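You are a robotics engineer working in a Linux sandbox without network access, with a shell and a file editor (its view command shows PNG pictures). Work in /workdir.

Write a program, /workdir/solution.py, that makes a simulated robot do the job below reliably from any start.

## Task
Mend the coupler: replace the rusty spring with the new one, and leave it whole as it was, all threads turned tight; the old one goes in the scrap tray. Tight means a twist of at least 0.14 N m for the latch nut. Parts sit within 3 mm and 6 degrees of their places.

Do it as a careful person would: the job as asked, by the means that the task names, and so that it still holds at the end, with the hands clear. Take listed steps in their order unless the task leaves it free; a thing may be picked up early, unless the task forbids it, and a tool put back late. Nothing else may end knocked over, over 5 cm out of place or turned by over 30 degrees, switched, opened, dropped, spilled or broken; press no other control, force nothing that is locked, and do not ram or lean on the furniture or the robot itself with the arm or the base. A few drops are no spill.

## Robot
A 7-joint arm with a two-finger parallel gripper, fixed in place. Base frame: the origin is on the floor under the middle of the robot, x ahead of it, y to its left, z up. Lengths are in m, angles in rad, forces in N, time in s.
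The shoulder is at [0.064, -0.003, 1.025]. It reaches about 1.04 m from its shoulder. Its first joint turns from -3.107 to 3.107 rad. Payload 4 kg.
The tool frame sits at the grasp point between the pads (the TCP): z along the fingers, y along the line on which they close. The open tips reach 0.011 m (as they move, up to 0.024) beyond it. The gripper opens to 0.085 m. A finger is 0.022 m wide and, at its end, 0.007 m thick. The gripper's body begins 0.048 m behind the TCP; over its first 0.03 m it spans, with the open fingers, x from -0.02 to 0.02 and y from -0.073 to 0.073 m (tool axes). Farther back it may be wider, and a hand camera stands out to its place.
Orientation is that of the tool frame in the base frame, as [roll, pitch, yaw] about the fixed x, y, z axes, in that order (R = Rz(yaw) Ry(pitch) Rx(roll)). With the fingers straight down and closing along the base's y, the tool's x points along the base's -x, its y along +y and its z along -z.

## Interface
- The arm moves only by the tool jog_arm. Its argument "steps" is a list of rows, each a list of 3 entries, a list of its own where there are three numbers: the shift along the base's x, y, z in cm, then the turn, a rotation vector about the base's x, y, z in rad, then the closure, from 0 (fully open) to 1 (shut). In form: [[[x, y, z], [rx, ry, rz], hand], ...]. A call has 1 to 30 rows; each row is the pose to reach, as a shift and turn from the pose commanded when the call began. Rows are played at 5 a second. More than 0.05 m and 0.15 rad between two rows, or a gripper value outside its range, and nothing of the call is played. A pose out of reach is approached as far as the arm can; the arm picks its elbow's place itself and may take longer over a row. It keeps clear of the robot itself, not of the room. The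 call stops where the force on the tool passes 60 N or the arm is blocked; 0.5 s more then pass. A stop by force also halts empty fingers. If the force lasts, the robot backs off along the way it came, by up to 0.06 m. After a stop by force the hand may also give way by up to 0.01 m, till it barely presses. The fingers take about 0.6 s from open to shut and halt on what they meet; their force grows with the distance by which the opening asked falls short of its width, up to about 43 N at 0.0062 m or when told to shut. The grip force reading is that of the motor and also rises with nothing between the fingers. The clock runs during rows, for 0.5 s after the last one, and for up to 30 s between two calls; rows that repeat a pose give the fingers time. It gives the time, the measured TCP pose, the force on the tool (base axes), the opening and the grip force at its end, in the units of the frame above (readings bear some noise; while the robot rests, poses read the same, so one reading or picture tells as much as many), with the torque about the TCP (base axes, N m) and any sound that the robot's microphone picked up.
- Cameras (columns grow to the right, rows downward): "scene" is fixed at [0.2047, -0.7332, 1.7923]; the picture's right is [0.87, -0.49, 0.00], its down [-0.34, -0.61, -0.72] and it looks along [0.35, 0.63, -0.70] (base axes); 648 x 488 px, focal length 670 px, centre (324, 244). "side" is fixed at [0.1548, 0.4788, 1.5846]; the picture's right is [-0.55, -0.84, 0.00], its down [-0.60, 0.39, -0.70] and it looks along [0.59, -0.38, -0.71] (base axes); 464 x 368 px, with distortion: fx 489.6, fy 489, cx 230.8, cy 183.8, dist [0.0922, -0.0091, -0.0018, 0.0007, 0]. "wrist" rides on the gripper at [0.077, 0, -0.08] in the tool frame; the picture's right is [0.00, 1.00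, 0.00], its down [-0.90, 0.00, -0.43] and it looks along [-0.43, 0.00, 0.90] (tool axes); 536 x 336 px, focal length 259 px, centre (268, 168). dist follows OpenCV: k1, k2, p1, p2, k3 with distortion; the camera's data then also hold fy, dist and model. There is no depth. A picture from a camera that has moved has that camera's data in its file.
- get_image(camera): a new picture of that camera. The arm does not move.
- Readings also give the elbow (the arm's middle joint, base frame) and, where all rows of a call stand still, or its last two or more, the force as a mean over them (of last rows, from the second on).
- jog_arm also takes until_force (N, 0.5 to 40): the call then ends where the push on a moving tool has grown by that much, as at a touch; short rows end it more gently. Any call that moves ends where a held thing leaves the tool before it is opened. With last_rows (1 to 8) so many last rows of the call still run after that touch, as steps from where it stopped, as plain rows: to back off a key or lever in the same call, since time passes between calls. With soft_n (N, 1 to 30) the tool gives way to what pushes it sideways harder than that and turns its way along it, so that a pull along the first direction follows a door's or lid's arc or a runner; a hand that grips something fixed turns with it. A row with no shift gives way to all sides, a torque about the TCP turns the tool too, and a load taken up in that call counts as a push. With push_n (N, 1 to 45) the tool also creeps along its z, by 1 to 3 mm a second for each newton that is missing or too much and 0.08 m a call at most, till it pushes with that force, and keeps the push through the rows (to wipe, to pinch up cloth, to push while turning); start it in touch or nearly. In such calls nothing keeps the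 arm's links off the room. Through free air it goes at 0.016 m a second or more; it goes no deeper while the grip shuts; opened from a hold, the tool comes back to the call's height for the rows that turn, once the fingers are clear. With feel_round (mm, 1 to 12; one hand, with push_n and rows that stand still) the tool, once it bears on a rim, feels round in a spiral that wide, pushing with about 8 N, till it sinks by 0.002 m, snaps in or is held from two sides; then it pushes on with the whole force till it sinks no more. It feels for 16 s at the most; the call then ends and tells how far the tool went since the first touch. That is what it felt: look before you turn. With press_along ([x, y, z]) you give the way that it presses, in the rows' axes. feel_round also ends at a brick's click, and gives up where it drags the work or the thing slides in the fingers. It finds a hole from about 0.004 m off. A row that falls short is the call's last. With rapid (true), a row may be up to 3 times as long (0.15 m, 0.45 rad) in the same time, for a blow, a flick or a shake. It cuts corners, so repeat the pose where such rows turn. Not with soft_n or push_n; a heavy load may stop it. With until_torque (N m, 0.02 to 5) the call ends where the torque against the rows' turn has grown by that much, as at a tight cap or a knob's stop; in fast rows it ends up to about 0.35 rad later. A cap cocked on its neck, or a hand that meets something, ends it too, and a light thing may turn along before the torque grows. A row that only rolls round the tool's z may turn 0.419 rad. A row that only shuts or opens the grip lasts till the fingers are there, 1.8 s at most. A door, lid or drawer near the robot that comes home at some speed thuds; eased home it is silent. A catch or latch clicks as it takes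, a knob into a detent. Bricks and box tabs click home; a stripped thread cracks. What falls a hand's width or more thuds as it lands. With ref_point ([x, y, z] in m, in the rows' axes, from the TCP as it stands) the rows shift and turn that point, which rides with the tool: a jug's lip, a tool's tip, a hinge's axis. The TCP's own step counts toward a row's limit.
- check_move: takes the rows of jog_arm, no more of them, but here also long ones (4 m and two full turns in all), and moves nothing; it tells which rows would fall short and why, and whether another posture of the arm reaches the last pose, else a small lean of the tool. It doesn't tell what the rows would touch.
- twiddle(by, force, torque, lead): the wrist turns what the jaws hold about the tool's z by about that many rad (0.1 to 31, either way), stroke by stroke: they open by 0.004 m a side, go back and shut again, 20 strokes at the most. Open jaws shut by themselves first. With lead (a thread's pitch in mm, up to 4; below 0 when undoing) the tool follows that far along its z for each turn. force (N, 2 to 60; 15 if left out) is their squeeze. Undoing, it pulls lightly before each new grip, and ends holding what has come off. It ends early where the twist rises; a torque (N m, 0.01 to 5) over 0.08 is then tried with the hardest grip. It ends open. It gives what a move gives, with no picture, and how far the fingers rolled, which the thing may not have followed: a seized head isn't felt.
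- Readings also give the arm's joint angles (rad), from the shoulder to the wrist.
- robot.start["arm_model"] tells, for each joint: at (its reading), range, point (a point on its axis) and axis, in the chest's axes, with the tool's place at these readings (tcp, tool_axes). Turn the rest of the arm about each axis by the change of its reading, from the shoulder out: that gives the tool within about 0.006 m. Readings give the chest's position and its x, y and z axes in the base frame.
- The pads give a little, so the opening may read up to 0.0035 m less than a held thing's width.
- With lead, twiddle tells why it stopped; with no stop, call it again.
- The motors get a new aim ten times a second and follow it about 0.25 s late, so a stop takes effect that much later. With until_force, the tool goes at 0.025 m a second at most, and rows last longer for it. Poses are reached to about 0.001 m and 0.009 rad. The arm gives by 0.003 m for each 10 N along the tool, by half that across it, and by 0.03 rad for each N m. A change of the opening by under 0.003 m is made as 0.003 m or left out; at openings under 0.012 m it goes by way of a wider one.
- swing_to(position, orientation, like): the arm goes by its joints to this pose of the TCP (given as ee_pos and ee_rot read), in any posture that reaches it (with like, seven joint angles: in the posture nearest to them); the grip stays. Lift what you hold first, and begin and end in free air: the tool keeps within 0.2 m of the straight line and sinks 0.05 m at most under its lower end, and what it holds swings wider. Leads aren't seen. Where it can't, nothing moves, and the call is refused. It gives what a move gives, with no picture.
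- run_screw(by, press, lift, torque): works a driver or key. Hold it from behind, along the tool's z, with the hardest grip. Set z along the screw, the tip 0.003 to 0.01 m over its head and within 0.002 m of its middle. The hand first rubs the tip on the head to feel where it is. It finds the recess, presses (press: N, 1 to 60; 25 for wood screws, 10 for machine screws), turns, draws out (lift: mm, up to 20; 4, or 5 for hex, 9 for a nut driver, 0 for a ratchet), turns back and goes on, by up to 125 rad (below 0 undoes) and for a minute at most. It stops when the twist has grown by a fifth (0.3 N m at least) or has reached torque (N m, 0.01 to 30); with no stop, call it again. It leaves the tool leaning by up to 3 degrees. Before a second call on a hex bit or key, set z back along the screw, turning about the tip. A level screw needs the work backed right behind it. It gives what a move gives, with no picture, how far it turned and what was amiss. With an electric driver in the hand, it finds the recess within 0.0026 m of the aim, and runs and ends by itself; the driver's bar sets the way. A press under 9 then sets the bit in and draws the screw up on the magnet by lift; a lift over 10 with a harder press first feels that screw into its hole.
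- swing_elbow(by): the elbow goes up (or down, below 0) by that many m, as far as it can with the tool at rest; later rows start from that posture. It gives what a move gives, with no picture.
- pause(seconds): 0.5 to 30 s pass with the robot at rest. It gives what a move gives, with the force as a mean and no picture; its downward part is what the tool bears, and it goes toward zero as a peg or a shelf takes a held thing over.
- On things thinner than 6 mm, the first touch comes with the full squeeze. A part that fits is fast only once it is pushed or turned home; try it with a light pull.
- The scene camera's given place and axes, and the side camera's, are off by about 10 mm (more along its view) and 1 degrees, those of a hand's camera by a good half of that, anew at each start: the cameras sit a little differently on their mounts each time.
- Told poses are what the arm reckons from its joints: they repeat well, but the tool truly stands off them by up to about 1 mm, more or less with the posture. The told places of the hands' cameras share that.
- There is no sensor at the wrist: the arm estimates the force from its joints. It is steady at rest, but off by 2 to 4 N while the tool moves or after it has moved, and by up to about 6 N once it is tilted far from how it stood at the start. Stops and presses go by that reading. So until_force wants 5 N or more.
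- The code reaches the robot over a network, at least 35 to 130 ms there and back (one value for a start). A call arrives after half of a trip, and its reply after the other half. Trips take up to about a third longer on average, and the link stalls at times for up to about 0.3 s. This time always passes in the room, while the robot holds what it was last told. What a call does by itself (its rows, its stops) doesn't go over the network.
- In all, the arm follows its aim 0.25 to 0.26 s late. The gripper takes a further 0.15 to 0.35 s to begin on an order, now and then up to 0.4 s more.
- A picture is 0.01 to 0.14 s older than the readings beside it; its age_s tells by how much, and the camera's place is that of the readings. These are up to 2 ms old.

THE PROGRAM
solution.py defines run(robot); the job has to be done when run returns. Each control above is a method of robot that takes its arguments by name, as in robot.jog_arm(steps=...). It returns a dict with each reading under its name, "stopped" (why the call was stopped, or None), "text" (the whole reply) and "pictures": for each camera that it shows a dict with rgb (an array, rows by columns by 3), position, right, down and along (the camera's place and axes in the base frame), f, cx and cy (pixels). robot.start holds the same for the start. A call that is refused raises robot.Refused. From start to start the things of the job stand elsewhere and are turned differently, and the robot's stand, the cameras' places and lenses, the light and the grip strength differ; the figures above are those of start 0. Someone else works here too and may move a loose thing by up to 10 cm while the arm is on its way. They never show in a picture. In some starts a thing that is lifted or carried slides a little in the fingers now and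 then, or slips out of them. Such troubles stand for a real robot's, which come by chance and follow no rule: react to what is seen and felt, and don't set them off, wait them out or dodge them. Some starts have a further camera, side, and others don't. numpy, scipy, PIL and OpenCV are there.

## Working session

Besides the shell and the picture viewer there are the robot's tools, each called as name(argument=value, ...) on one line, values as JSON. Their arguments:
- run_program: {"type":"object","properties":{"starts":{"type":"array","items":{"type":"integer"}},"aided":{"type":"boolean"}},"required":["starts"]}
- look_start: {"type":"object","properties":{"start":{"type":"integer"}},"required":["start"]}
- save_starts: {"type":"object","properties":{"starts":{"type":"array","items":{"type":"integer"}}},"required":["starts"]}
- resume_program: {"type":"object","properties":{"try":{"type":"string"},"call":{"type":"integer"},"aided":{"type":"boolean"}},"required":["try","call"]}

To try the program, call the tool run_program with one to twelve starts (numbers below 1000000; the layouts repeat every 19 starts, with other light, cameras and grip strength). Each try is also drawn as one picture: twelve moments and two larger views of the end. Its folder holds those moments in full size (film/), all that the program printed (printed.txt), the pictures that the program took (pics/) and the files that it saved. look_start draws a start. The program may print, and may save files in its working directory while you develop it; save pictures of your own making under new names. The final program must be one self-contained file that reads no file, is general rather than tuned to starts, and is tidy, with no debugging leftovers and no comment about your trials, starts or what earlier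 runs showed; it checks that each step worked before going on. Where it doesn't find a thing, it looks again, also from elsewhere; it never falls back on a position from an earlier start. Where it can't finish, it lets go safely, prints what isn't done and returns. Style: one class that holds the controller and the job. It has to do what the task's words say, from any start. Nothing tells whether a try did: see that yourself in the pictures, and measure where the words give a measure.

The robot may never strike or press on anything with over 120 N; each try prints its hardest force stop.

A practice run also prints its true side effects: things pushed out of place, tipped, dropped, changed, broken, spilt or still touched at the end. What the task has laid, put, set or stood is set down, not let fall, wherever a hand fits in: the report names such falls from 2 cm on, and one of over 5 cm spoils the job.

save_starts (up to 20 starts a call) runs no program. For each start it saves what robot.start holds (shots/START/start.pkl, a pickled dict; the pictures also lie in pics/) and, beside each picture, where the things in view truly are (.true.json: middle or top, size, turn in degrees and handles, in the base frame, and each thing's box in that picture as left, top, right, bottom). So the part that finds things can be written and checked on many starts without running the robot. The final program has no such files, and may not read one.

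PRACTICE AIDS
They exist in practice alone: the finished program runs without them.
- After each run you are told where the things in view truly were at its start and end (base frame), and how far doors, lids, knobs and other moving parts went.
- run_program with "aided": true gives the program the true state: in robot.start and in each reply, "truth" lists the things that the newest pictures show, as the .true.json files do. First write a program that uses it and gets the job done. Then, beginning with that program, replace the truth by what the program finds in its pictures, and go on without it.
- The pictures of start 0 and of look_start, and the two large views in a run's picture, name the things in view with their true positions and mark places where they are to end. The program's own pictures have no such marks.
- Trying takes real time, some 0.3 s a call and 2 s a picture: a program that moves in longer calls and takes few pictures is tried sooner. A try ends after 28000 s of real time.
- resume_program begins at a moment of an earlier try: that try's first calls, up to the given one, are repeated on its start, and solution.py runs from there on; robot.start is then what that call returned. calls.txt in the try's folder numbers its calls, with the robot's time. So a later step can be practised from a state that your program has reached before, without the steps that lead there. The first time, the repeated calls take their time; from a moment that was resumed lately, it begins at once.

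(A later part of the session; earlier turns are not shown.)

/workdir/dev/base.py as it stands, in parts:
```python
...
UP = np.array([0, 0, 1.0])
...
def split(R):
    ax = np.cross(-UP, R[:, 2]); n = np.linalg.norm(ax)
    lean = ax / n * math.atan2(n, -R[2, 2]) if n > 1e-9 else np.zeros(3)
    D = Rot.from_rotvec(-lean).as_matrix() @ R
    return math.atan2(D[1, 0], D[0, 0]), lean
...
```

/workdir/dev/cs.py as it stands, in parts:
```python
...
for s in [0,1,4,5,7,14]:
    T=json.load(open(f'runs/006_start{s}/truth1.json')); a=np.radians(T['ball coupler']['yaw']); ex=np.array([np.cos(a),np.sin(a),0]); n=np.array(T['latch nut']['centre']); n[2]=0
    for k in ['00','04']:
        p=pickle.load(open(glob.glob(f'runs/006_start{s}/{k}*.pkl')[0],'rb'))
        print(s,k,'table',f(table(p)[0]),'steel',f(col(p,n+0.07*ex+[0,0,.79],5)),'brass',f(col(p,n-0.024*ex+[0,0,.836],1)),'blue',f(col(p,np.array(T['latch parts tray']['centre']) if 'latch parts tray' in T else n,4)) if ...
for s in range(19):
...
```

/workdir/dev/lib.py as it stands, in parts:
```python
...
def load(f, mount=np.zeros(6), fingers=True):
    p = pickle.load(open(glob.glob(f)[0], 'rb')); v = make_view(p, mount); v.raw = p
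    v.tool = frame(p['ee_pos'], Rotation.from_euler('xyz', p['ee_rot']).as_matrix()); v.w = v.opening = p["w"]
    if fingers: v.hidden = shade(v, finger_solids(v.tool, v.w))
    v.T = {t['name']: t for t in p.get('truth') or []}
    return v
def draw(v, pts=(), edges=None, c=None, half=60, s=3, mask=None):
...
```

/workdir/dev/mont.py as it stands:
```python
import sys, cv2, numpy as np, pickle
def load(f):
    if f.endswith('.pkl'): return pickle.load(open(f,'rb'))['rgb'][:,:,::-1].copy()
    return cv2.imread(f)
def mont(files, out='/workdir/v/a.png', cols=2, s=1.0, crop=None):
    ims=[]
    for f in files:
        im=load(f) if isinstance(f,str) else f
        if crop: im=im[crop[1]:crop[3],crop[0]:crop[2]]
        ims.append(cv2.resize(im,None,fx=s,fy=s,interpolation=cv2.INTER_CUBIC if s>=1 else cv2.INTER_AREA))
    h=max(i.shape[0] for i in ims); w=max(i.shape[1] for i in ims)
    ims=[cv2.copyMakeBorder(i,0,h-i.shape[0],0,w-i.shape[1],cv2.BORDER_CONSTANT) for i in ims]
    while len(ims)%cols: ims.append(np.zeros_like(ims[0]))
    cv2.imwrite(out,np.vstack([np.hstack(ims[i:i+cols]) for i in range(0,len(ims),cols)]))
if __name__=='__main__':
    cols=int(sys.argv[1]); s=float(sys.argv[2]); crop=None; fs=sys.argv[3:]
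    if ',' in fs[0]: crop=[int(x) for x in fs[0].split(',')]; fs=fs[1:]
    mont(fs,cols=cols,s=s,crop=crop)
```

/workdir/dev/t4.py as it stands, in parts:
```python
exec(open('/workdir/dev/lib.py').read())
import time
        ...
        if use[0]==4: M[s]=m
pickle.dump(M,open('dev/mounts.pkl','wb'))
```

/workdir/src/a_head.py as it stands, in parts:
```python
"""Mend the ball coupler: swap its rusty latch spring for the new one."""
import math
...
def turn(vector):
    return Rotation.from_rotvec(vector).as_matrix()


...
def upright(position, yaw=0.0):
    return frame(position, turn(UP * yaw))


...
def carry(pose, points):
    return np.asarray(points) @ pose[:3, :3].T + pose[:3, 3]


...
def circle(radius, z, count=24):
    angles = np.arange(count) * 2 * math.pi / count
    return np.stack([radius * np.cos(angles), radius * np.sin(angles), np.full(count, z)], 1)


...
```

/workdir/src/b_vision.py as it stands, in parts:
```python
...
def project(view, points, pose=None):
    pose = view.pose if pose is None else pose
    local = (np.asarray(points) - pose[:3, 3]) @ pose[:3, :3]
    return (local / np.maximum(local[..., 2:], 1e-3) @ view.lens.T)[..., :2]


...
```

View /workdir/v/b.png

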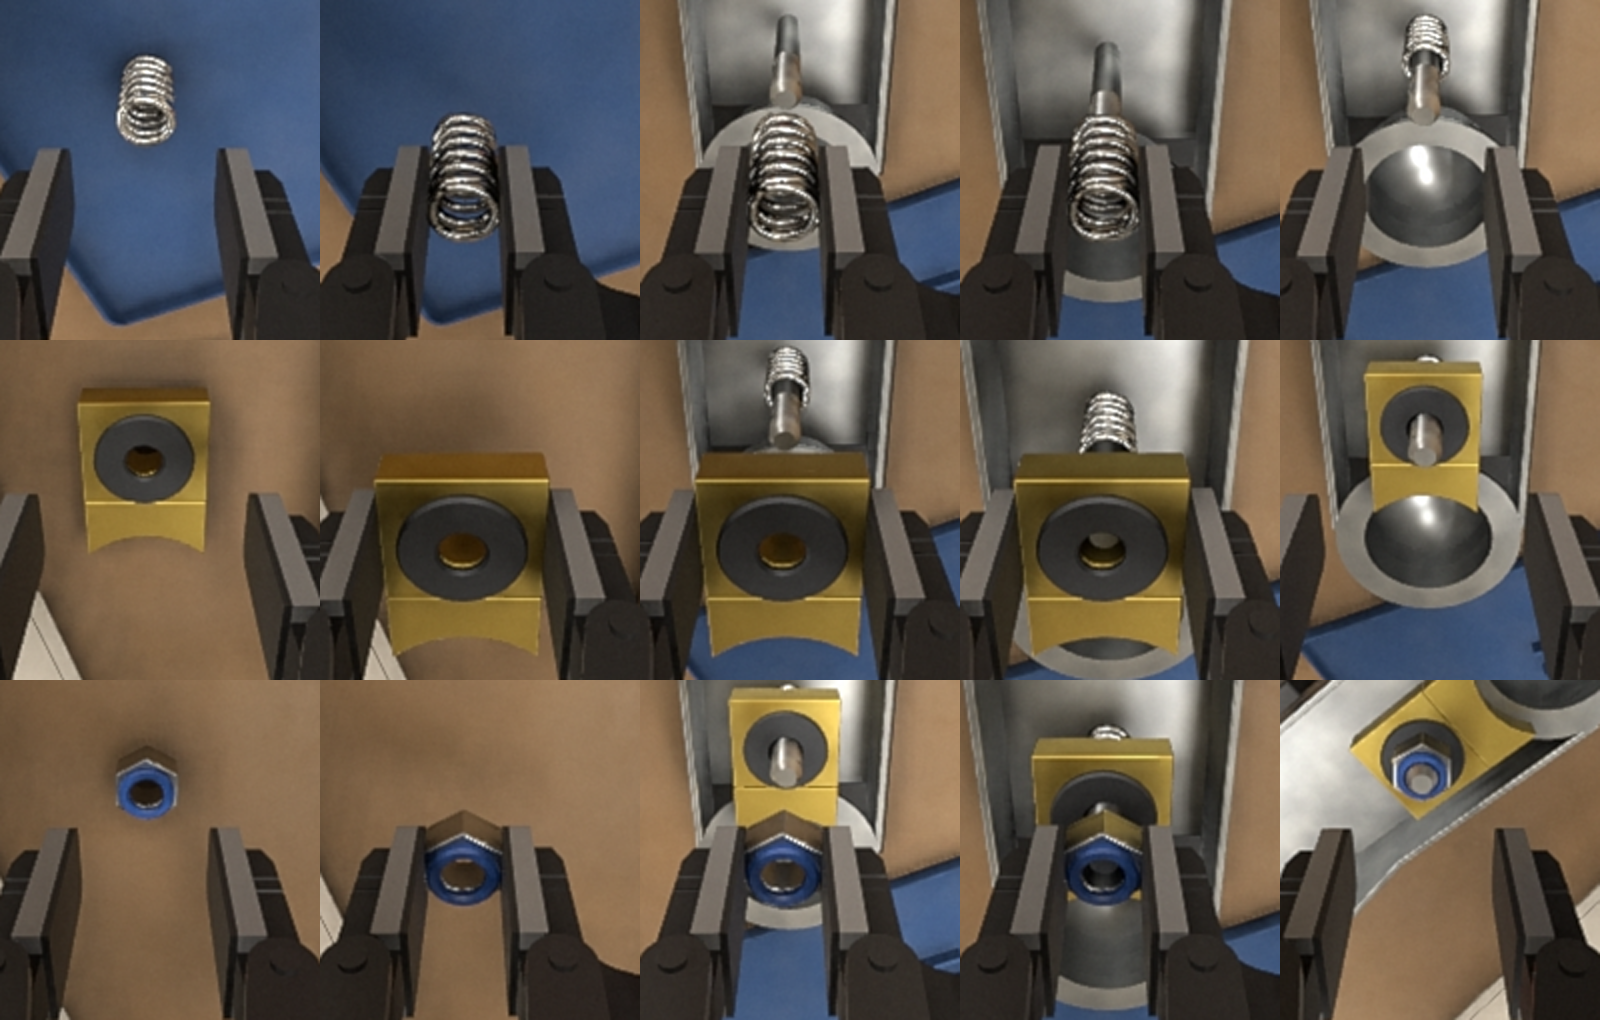

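View /workdir/v/a.png

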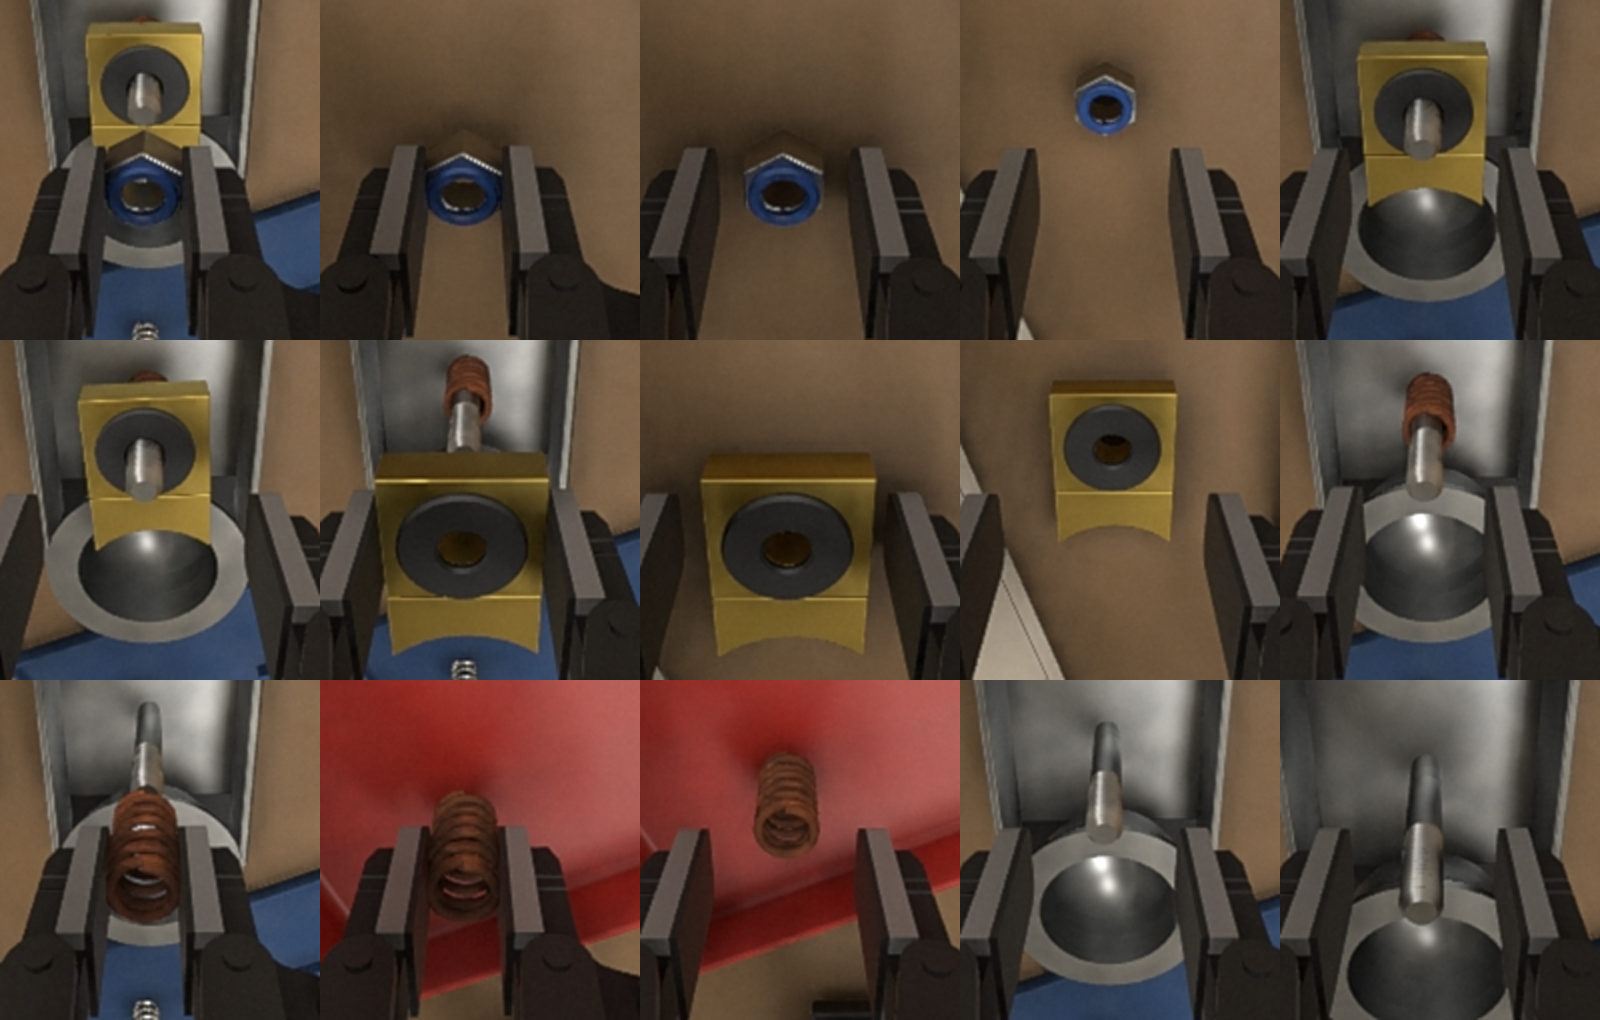

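```bash
cd /workdir; cat > dev/t5.py <<'EOF'
exec(open('/workdir/dev/lib.py').read())
for s in [0,1,4]:
    out=[]
    for f in sorted(glob.glob(f'runs/006_start{s}/0*.pkl')):
        p=pickle.load(open(f,'rb')); rgb=p['rgb'].astype(np.float32); r,g,b=cv2.split(rgb)
        bench = (r > 1.1 * g) & (r < 1.45 * g) & (b < 0.87 * g) & (b > 0.62 * g) & (g > 40)
        m=np.median(rgb[bench],axis=0); out.append('%d/%.2f/%.2f(%.2f)'%(m[1],m[0]/m[1],m[2]/m[1],bench.mean()))
    print(s,*out)
ims=[]
for s in range(19):
    T={}
    for f in glob.glob(f'shots/{s}/**/*.true.json',recursive=True):
        j=json.load(open(f)); j=j if isinstance(j,list) else j.get('things',j)
        for t in j: T[t['name']]=t
    if s==0: print(T['coupler leaflet'],T['ball coupler'],T['latch parts tray'],list(T))
    im=np.full((250,320,3),255,np.uint8); k=250
    px=lambda p:(int(160-p[1]*k),int(250-p[0]*k))
    for n,t in T.items():
        if 'size' not in t or 'centre' not in t: continue
        c=t['centre']; y=np.radians(t.get('yaw',0)); sx,sy=t['size'][:2]
        P=[np.array(c[:2])+turn(UP*y)[:2,:2]@[a*sx/2,b*sy/2] for a,b in((1,1),(1,-1),(-1,-1),(-1,1))]
        col={'scrap tray':(0,0,255),'latch parts tray':(255,0,0),'coupler leaflet':(0,160,0)}.get(n,(0,0,0))
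        cv2.polylines(im,[np.array([px(q) for q in P])],True,col,1)
    cv2.circle(im,px((.06,0)),int(.69*k),(200,200,200),1); cv2.putText(im,str(s),(5,20),0,.6,(0,0,0))
    ims.append(im)
mont(ims,cols=5)
EOF
python3 dev/t5.py
```

```text
0 109/1.22/0.75(0.61) 97/1.22/0.74(0.55) 103/1.21/0.75(0.54) 95/1.20/0.74(0.53) 89/1.21/0.73(0.51) 93/1.22/0.73(0.52) 101/1.21/0.75(0.51) 89/1.20/0.75(0.40) 96/1.22/0.75(0.65)
1 118/1.21/0.76(0.56) 113/1.21/0.76(0.39) 112/1.21/0.76(0.50) 117/1.21/0.76(0.49) 118/1.22/0.75(0.46) 113/1.23/0.75(0.49) 108/1.22/0.77(0.43) 102/1.22/0.77(0.32) 133/1.21/0.76(0.72)
4 93/1.33/0.73(0.56) 82/1.32/0.73(0.44) 90/1.32/0.73(0.57) 82/1.33/0.73(0.56) 85/1.33/0.73(0.53) 88/1.33/0.73(0.56) 81/1.32/0.73(0.51) 79/1.32/0.73(0.32) 89/1.33/0.73(0.71)Traceback (most recent call last):
  File "/workdir/dev/t5.py", line 15, in <module>
    if s==0: print(T['coupler leaflet'],T['ball coupler'],T['latch parts tray'],list(T))
                   ~^^^^^^^^^^^^^^^^^^^
KeyError: 'coupler leaflet'
```

View /workdir/v/a.png

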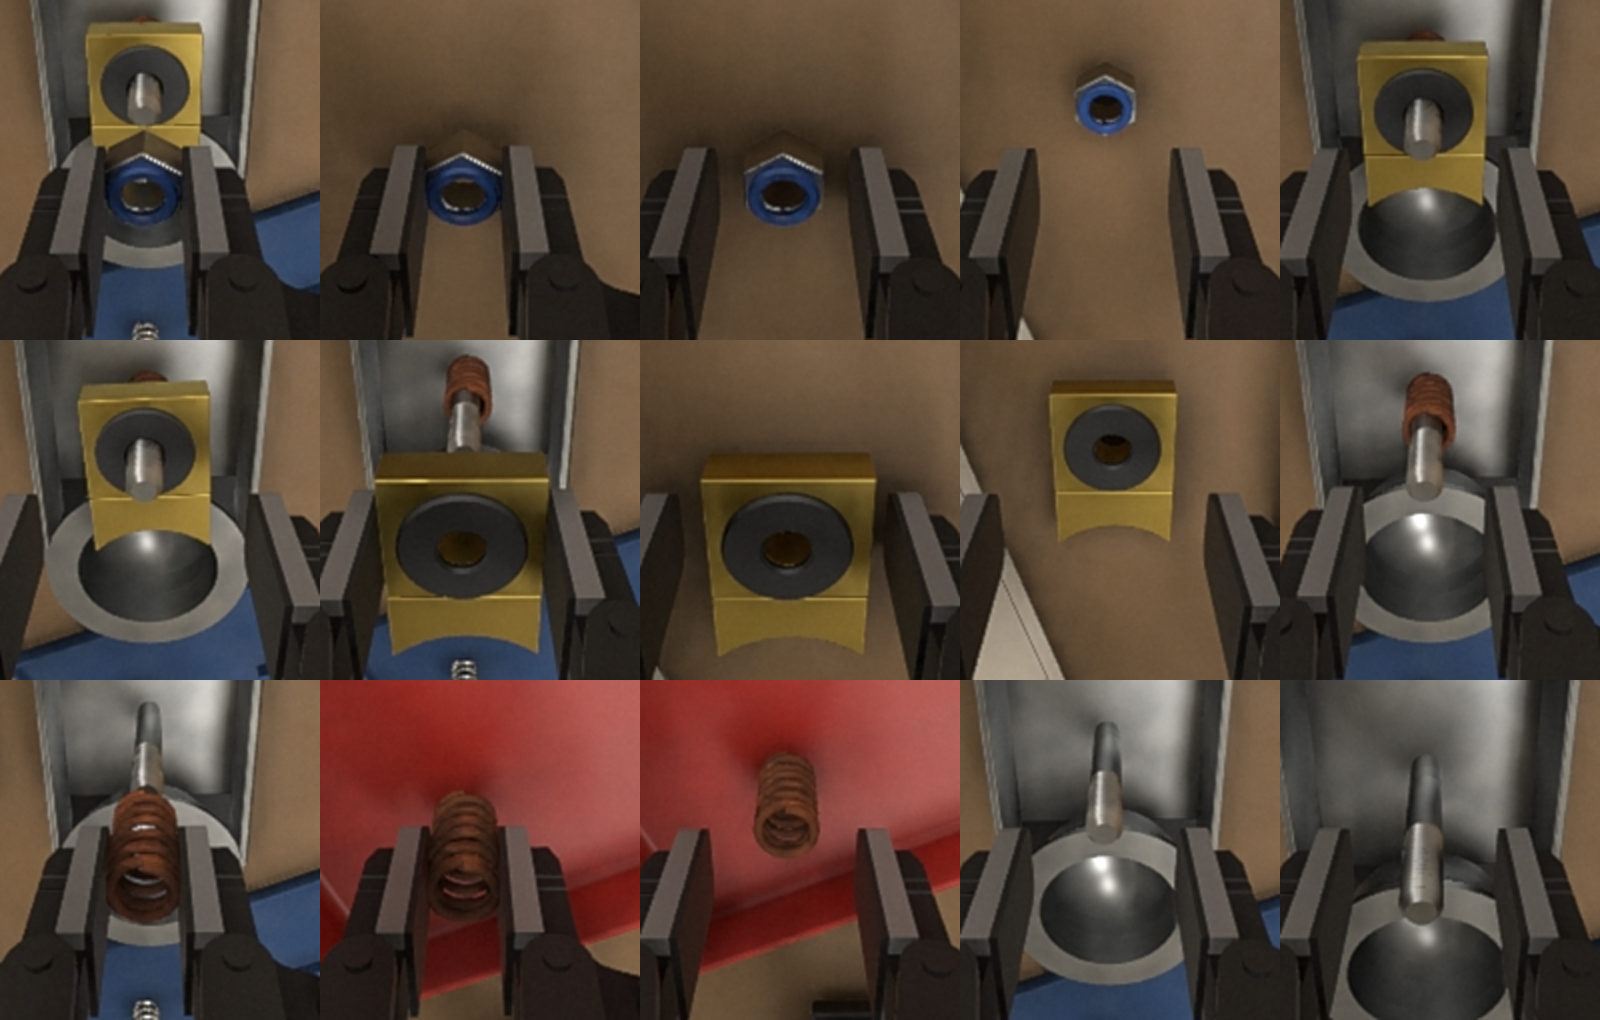

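```bash
cd /workdir; find shots/1 -type f; python3 -c "
import json,glob
for f in glob.glob('shots/1/**/*.true.json',recursive=True): print(f, open(f).read()[:100].replace('\n',' ')); j=json.load(open(f)); print([t['name'] for t in j])
T=json.load(open('runs/006_start1/truth1.json'))
for k,t in T.items(): print(t)
"
```

```text
shots/1/start.pkl
shots/1/pics/000_wrist.true.json
shots/1/pics/000_scene.png
shots/1/pics/000_side.true.json
shots/1/pics/000_wrist.json
shots/1/pics/000_scene.json
shots/1/pics/000_scene.true.json
shots/1/pics/000_wrist.png
shots/1/pics/000_side.json
shots/1/pics/000_side.png
shots/1/pics/000_wrist.true.json {"time_s": 0.0, "things": [{"name": "ball coupler", "centre": [0.463, -0.444, 0.798], "size": [0.26,Traceback (most recent call last):
  File "<string>", line 3, in <module>
    for f in glob.glob('shots/1/**/*.true.json',recursive=True): print(f, open(f).read()[:100].replace('\n',' ')); j=json.load(open(f)); print([t['name'] for t in j])
                                                                                                                                                ~^^^^^^^^
TypeError: string indices must be integers, not 'str'
```

```bash
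cd /workdir; python3 -c "
import json,glob
for f in glob.glob('shots/1/**/*.true.json',recursive=True): j=json.load(open(f)); print(list(j), [t['name'] for t in j['things']])
T=json.load(open('runs/006_start1/truth1.json'))
for k,t in T.items(): print({a:b for a,b in t.items() if a not in ('box','boxes')})
"
```

```text
['time_s', 'things'] ['ball coupler', 'new spring', 'ball clamp', 'latch washer', 'latch nut', 'rusty spring', 'scrap', 'brown test lead', 'tow bar swivel fork', 'green test lead', 'coupler leaflet']
['time_s', 'things'] ['ball coupler', 'new spring', 'ball clamp', 'latch washer', 'latch nut', 'rusty spring', 'scrap', 'brown test lead', 'tow bar swivel fork', 'green test lead', 'coupler leaflet']
['time_s', 'things'] ['ball coupler', 'new spring', 'ball clamp', 'latch washer', 'latch nut', 'rusty spring', 'scrap', 'brown test lead', 'tow bar swivel fork', 'green test lead', 'coupler leaflet']
{'name': 'ball coupler', 'centre': [0.463, -0.444, 0.798], 'size': [0.26, 0.11, 0.117], 'yaw': 40.0, 'tilt': 0, 'foot_top_z': [0.74, 0.857]}
{'name': 'new spring', 'centre': [0.258, -0.568, 0.761], 'size': [0.018, 0.017, 0.034], 'yaw': 43.0, 'tilt': 0, 'foot_top_z': [0.744, 0.778]}
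{'name': 'ball clamp', 'centre': [0.44, -0.463, 0.83], 'size': [0.055, 0.038, 0.012], 'yaw': 40.0, 'tilt': 0, 'foot_top_z': [0.824, 0.836]}
{'name': 'latch washer', 'centre': [0.448, -0.457, 0.837], 'size': [0.03, 0.03, 0.003], 'yaw': 40.0, 'tilt': 0, 'foot_top_z': [0.836, 0.839]}
{'name': 'latch nut', 'centre': [0.448, -0.457, 0.846], 'size': [0.019, 0.022, 0.014], 'yaw': 40.0, 'tilt': 0, 'foot_top_z': [0.839, 0.853]}
{'name': 'rusty spring', 'centre': [0.448, -0.457, 0.807], 'size': [0.018, 0.017, 0.034], 'yaw': 40.0, 'tilt': 0, 'foot_top_z': [0.79, 0.824]}
{'name': 'scrap', 'top': [0.674, -0.282, 0.744], 'size': [0.116, 0.146], 'yaw': 53.0}
{'name': 'brown test lead', 'centre': [0.644, -0.057, 0.742], 'corners': [[0.706, -0.141, 0.746], [0.728, -0.119, 0.746], [0.587, 0.015, 0.742], [0.573, 0.0, 0.742]], 'top_z': 0.746}
{'name': 'tow bar swivel fork', 'centre': [0.366, 0.394, 0.985], 'handles': [[0.366, 0.392, 0.96]], 'moves': 'turns', 'axis': [-0.92, 0.38, 0.0], 'pivot': [0.368, 0.397, 1.022], 'now': -0.0, 'shut_open': [0.0, 90.0]}
{'name': 'green test lead', 'centre': [0.683, -0.018, 0.742], 'corners': [[0.745, -0.102, 0.746], [0.767, -0.08, 0.746], [0.626, 0.054, 0.742], [0.611, 0.039, 0.742]], 'top_z': 0.746}
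{'name': 'coupler leaflet', 'centre': [0.275, -0.281, 0.873], 'size': [0.42, 0.193, 0.265], 'yaw': 47.0, 'tilt': 0, 'foot_top_z': [0.74, 1.005]}
{'name': 'latch parts tray', 'centre': [0.274, -0.614, 0.746], 'size': [0.17, 0.22, 0.013], 'yaw': 43.0, 'tilt': 0, 'foot_top_z': [0.74, 0.753]}
{'name': 'scrap tray', 'centre': [0.674, -0.282, 0.754], 'size': [0.13, 0.16, 0.028], 'yaw': 53.0, 'tilt': 0, 'foot_top_z': [0.74, 0.768]}
{'name': 'leg eye', 'centre': [0.75, -0.566, 0.752], 'size': [0.046, 0.115, 0.023], 'yaw': 40.0, 'tilt': 0, 'foot_top_z': [0.74, 0.763]}
{'name': 'blue bullet plug', 'centre': [0.146, -0.735, 0.746], 'size': [0.013, 0.013, 0.052], 'yaw': -135.0, 'tilt': 90, 'foot_top_z': [0.74, 0.753]}
{'name': 'brown bullet plug', 'centre': [0.745, -0.136, 0.746], 'size': [0.013, 0.013, 0.052], 'yaw': -135.0, 'tilt': 90, 'foot_top_z': [0.74, 0.753]}
{'name': 'blue test lead', 'centre': [0.068, -0.633, 0.742], 'corners': [[0.129, -0.718, 0.746], [0.152, -0.695, 0.746], [0.01, -0.56, 0.742], [-0.004, -0.576, 0.742]], 'top_z': 0.746}
{'name': 'yellow bullet plug', 'centre': [0.108, -0.774, 0.746], 'size': [0.013, 0.013, 0.052], 'yaw': -135.0, 'tilt': 90, 'foot_top_z': [0.74, 0.753]}
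{'name': 'yellow test lead', 'centre': [0.029, -0.672, 0.742], 'corners': [[0.091, -0.757, 0.746], [0.113, -0.734, 0.746], [-0.029, -0.596, 0.742], [-0.044, -0.615, 0.742]], 'top_z': 0.746}
{'name': 'white bullet plug', 'centre': [0.091, -0.79, 0.746], 'size': [0.013, 0.013, 0.052], 'yaw': -135.0, 'tilt': 90, 'foot_top_z': [0.74, 0.753]}
{'name': 'green bullet plug', 'centre': [0.784, -0.097, 0.746], 'size': [0.013, 0.013, 0.052], 'yaw': -135.0, 'tilt': 90, 'foot_top_z': [0.74, 0.753]}
```

```bash
cd /workdir; cat > dev/t5.py <<'EOF'
exec(open('/workdir/dev/lib.py').read())
ims=[]
for s in range(19):
    T={}
    for f in glob.glob(f'shots/{s}/pics/*.true.json')+glob.glob(f'shots/{s+19}/pics/*.true.json'):
        for t in json.load(open(f))['things']: T[t['name']]=t
    im=np.full((260,340,3),255,np.uint8); k=220
    px=lambda p:(int(170-p[1]*k),int(210-p[0]*k))
    for n,t in T.items():
        if 'size' not in t: continue
        c=t.get('centre',t.get('top')); y=np.radians(t.get('yaw',0)); sx,sy=t['size'][:2]
        P=[np.array(c[:2])+turn(UP*y)[:2,:2]@[a*sx/2,b*sy/2] for a,b in((1,1),(1,-1),(-1,-1),(-1,1))]
        col={'scrap':(0,0,255),'latch parts tray':(255,0,0),'coupler leaflet':(0,160,0)}.get(n,(0,0,0))
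        cv2.polylines(im,[np.array([px(q) for q in P])],True,col,1)
    cv2.circle(im,px((.06,0)),int(.69*k),(200,200,200),1); cv2.putText(im,str(s),(5,20),0,.6,(0,0,0))
    ims.append(im)
mont(ims,cols=5)
M=pickle.load(open('dev/mounts.pkl','rb')); ims=[]
def wire(im,v,P,col,s):
    q=project(v,P)
    for a,b in zip(q[:-1],q[1:]): cv2.line(im,tuple(((a+.5)*s).astype(int)),tuple(((b+.5)*s).astype(int)),col,1)
for s,k in [(1,'06'),(4,'06'),(1,'08'),(7,'01')]:
    v=load(f'runs/006_start{s}/{k}*.pkl',M[s]); T=json.load(open(f'runs/006_start{s}/truth1.json'))
    im=draw(v,half=None,c=(0,0),s=1.6); S=upright(at(T['latch nut']['centre'],0),np.radians(T['ball coupler']['yaw']))
    wire(im,v,carry(S,[[-.11,.055,.75],[.13,.055,.75],[.13,-.055,.75],[-.11,-.055,.75],[-.11,.055,.75]]),(0,255,0),1.6)
    wire(im,v,carry(S,circle(.036,.836)+[-.054,0,0]),(0,0,255),1.6)
    for y in(-.036,.036): wire(im,v,carry(S,[[-.054,y,.82],[.03,y,.82],[.06,y,.85],[.15,y,.85],[.15,y,.79],[-.054,y,.79]]),(255,0,255),1.6)
    L=upright(at(T['coupler leaflet']['centre'],0),np.radians(T['coupler leaflet']['yaw']))
    for sg in (1,-1): wire(im,v,carry(L,[[.21,.04*sg,1.005],[.21,-.0965*sg,.74],[-.21,-.0965*sg,.74],[-.21,.04*sg,1.005]]),(0,255,255),1.6) if sg==1 else 0
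    ims.append(im)
mont(ims,out='v/b.png',cols=2)
EOF
python3 dev/t5.py
```

```text
(no output)
```

View /workdir/v/a.png

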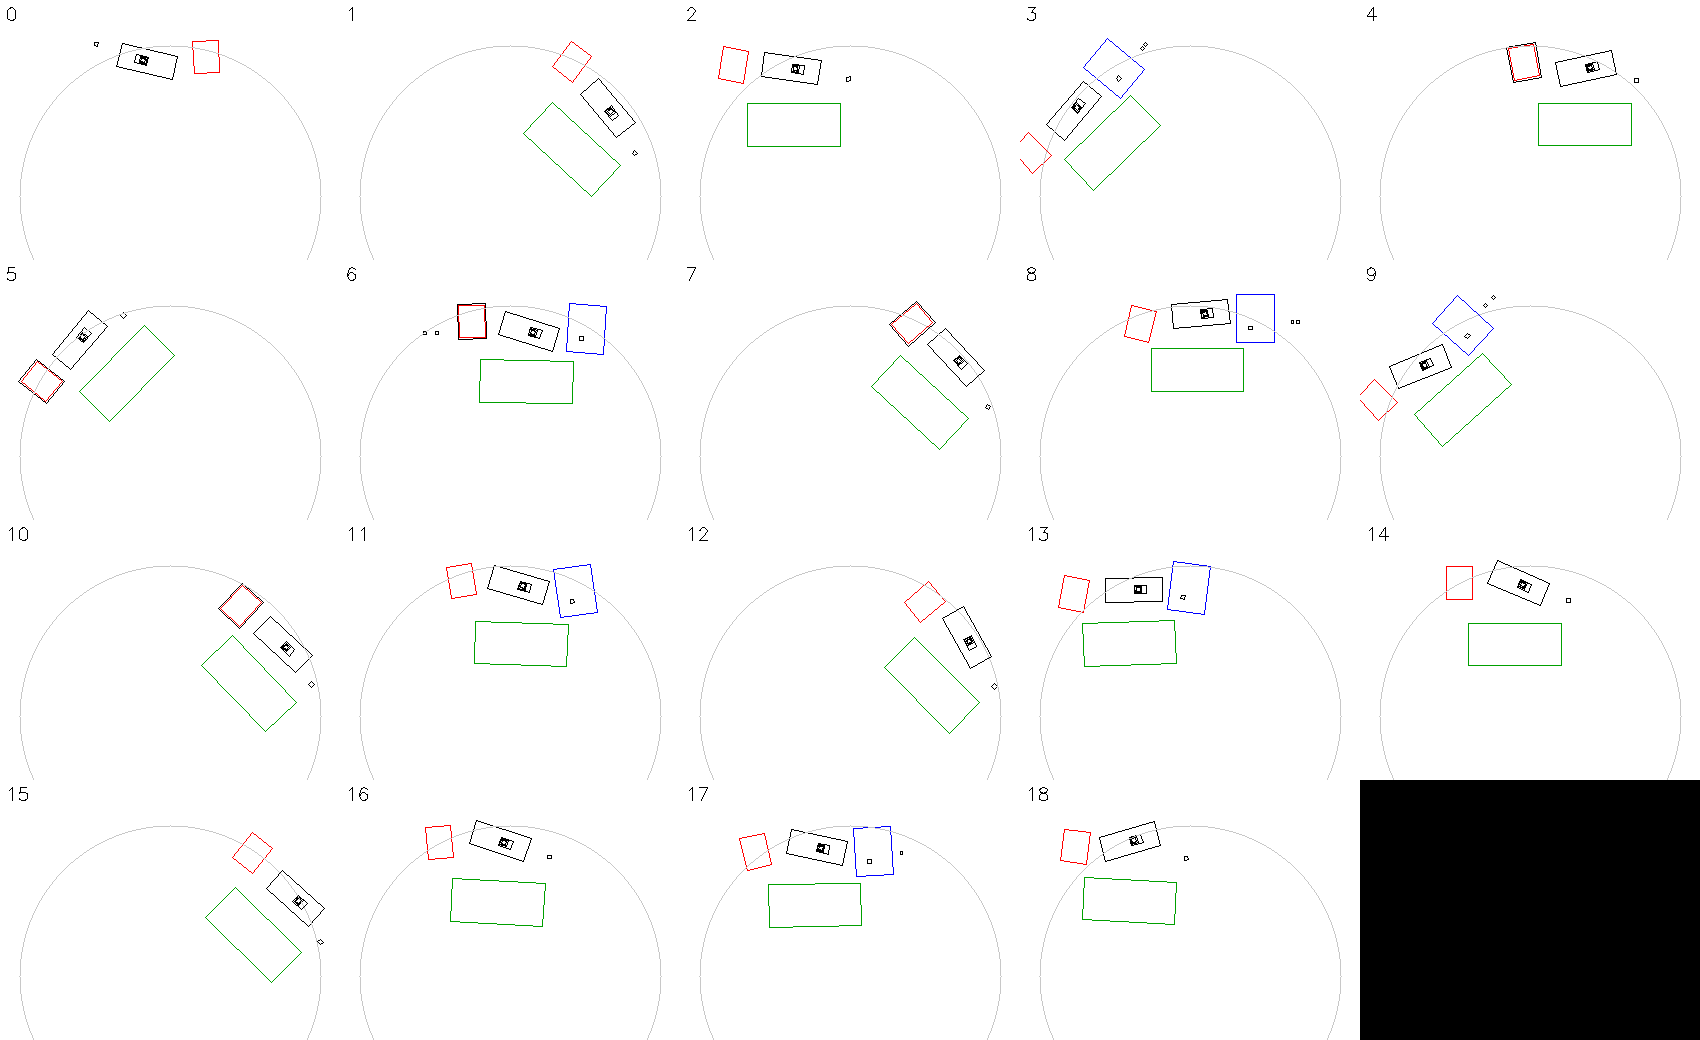

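View /workdir/v/b.png

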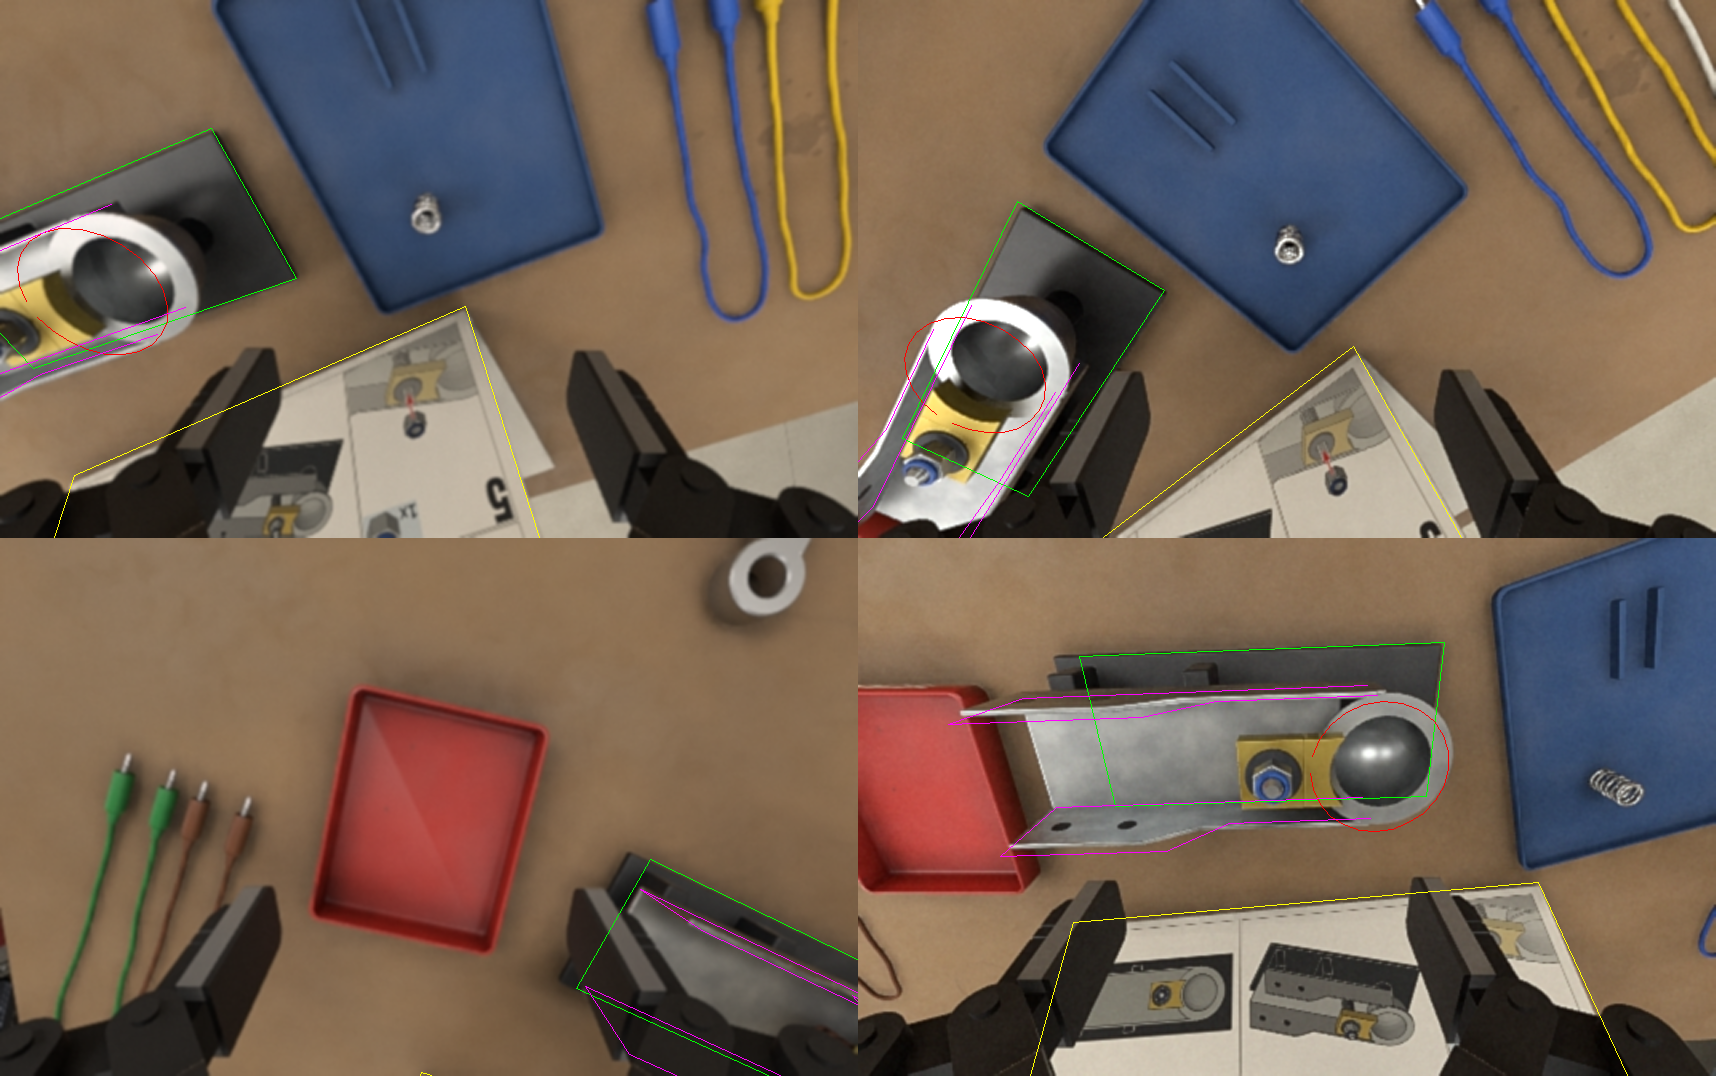

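```bash
cd /workdir; python3 - <<'EOF'
import pickle,numpy as np
for s in (0,1,7,12,30):
    st=pickle.load(open(f'shots/{s}/start.pkl','rb'))
    m=st['arm_model']
    if s==0: print(list(st)); print(m)
    print(s, st['chest position'], st['ee_pos'], [j['point'] for j in m['joints']][:2] if 'joints' in m else None, list(st['pictures']))
EOF
cat runs/007_start11/log.txt | tail -22 | cut -c1-400
```

```text
['stopped', 'text', 'time_s', 'ee_pos', 'ee_rot', 'force', 'ft_torque', 'gripper_width', 'finger_force', 'joint angles', 'elbow', 'chest position', 'chest axes', 'pictures', 'arm_model']
{'at': [0.94335, 0.06231, -0.03927, 1.49295, 0.00035, 1.58616, 2.15601], 'range': [[-3.05433, 3.05433], [-2.19911, 2.19911], [-3.05433, 3.05433], [0.03491, 2.53073], [-3.05433, 3.05433], [-2.04204, 2.04204], [-3.05433, 3.05433]], 'point': [[0.06, 0.0, -0.1284], [0.0644, -0.0032, 0.0], [0.0772, 0.0037, 0.21], [0.0796, 0.0178, 0.42], [0.1899, 0.1948, 0.4232], [0.2486, 0.283, 0.4249], [0.2482, 0.2833, 0.2574]], 'axis': [[0.0, 0.0, 1.0], [-0.8096, 0.587, 0.0], [-0.0366, -0.0504, -0.9981], [-0.8319, 0.5549, 0.0024], [-0.5549, -0.8318, -0.0156], [-0.8319, 0.5549, 0.0021], [0.0016, -0.0013, 1.0]], 'slides': [False, False, False, False, False, False, False], 'tcp': [0.2479, 0.2835, 0.1154], 'tool_axes': [[-1.0, 0.0031, 0.0016], [0.0031, 1.0, 0.0013], [-0.0016, 0.0013, -1.0]]}
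0 [0.0, -0.0, 1.0249] [0.2478, 0.2836, 1.1402] None ['scene', 'wrist', 'side']
1 [0.0, -0.0001, 1.0246] [0.4608, 0.0046, 1.1071] None ['scene', 'wrist', 'side']
7 [-0.0, -0.0001, 1.0247] [0.3609, -0.2785, 1.0517] None ['scene', 'wrist', 'side']
12 [0.0002, 0.0, 1.0247] [-0.036, -0.4581, 1.0448] None ['scene', 'wrist', 'side']
30 [-0.0002, 0.0001, 1.0246] [0.4098, -0.209, 1.1059] None ['scene', 'wrist', 'side']
    latch nut [0.654, -0.058, 0.852] 43.0 0
roll 4.19 t 436.8 p [0.654, -0.0571, 0.8726] F [-0.2, 2.1, -1.9] w 0.0284 ff 0.1  
       [-0.24, -0.02, 0.08] [-0.504, 1.042, -1.012, 1.138, 0.843, 1.365, 1.943] [3.141, -0.002, 2.342]
closed t 438.6 p [0.6536, -0.0569, 0.8731] F [-2.7, 1.2, -1.8] w 0.0193 ff 17.7  
roll -4.19 t 442.6 p [0.6539, -0.0574, 0.8714] F [2.7, -0.6, -0.7] w 0.0187 ff 17.2  
       [-0.13, 0.07, 0.1] [0.349, 0.997, 1.03, 1.192, -0.82, 1.365, -1.26] [-3.139, -0.005, -1.86]
    latch nut [0.654, -0.058, 0.851] 164.0 0
roll 4.19 t 447.7 p [0.6537, -0.0567, 0.8724] F [-1.5, 1.3, -0.9] w 0.0284 ff 0.1  
       [-0.1, -0.25, 0.14] [-0.508, 1.044, -1.016, 1.14, 0.845, 1.365, 1.941] [3.138, -0.004, 2.341]
roll -2.09 t 449.7 p [0.6538, -0.0561, 0.8722] F [-0.8, 1.2, -2.0] w 0.0284 ff 0.0  
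       [0.02, -0.14, 0.09] [0.131, 0.852, 0.48, 1.183, -0.391, 1.19, 0.59] [-3.138, -0.005, 0.241]
tw t 513.1 p [0.654, -0.0571, 0.8663] F [-0.2, 0.7, 0.4] w 0.0292 ff 0.0  
: [[1.0, 0.0, 0.0], [0.0, 1.0, 0.0], [0.0, 0.0, 1.0]]
fingers rolled: 16.232
strokes: 6
    latch nut [0.654, -0.058, 0.847] -46.0 0
tw t 550.9 p [0.6538, -0.0565, 0.8648] F [0.1, 1.5, -1.4] w 0.0292 ff 0.0 the twist at the wrist rose to the torque asked for 
: [[1.0, 0.0, 0.0], [0.0, 1.0, 0.0], [0.0, 0.0, 1.0]]
fingers rolled: 4.538
strokes: 4
stopped: the twist at the wrist rose to the torque asked for
    latch nut [0.654, -0.058, 0.846] 34.0 0
```

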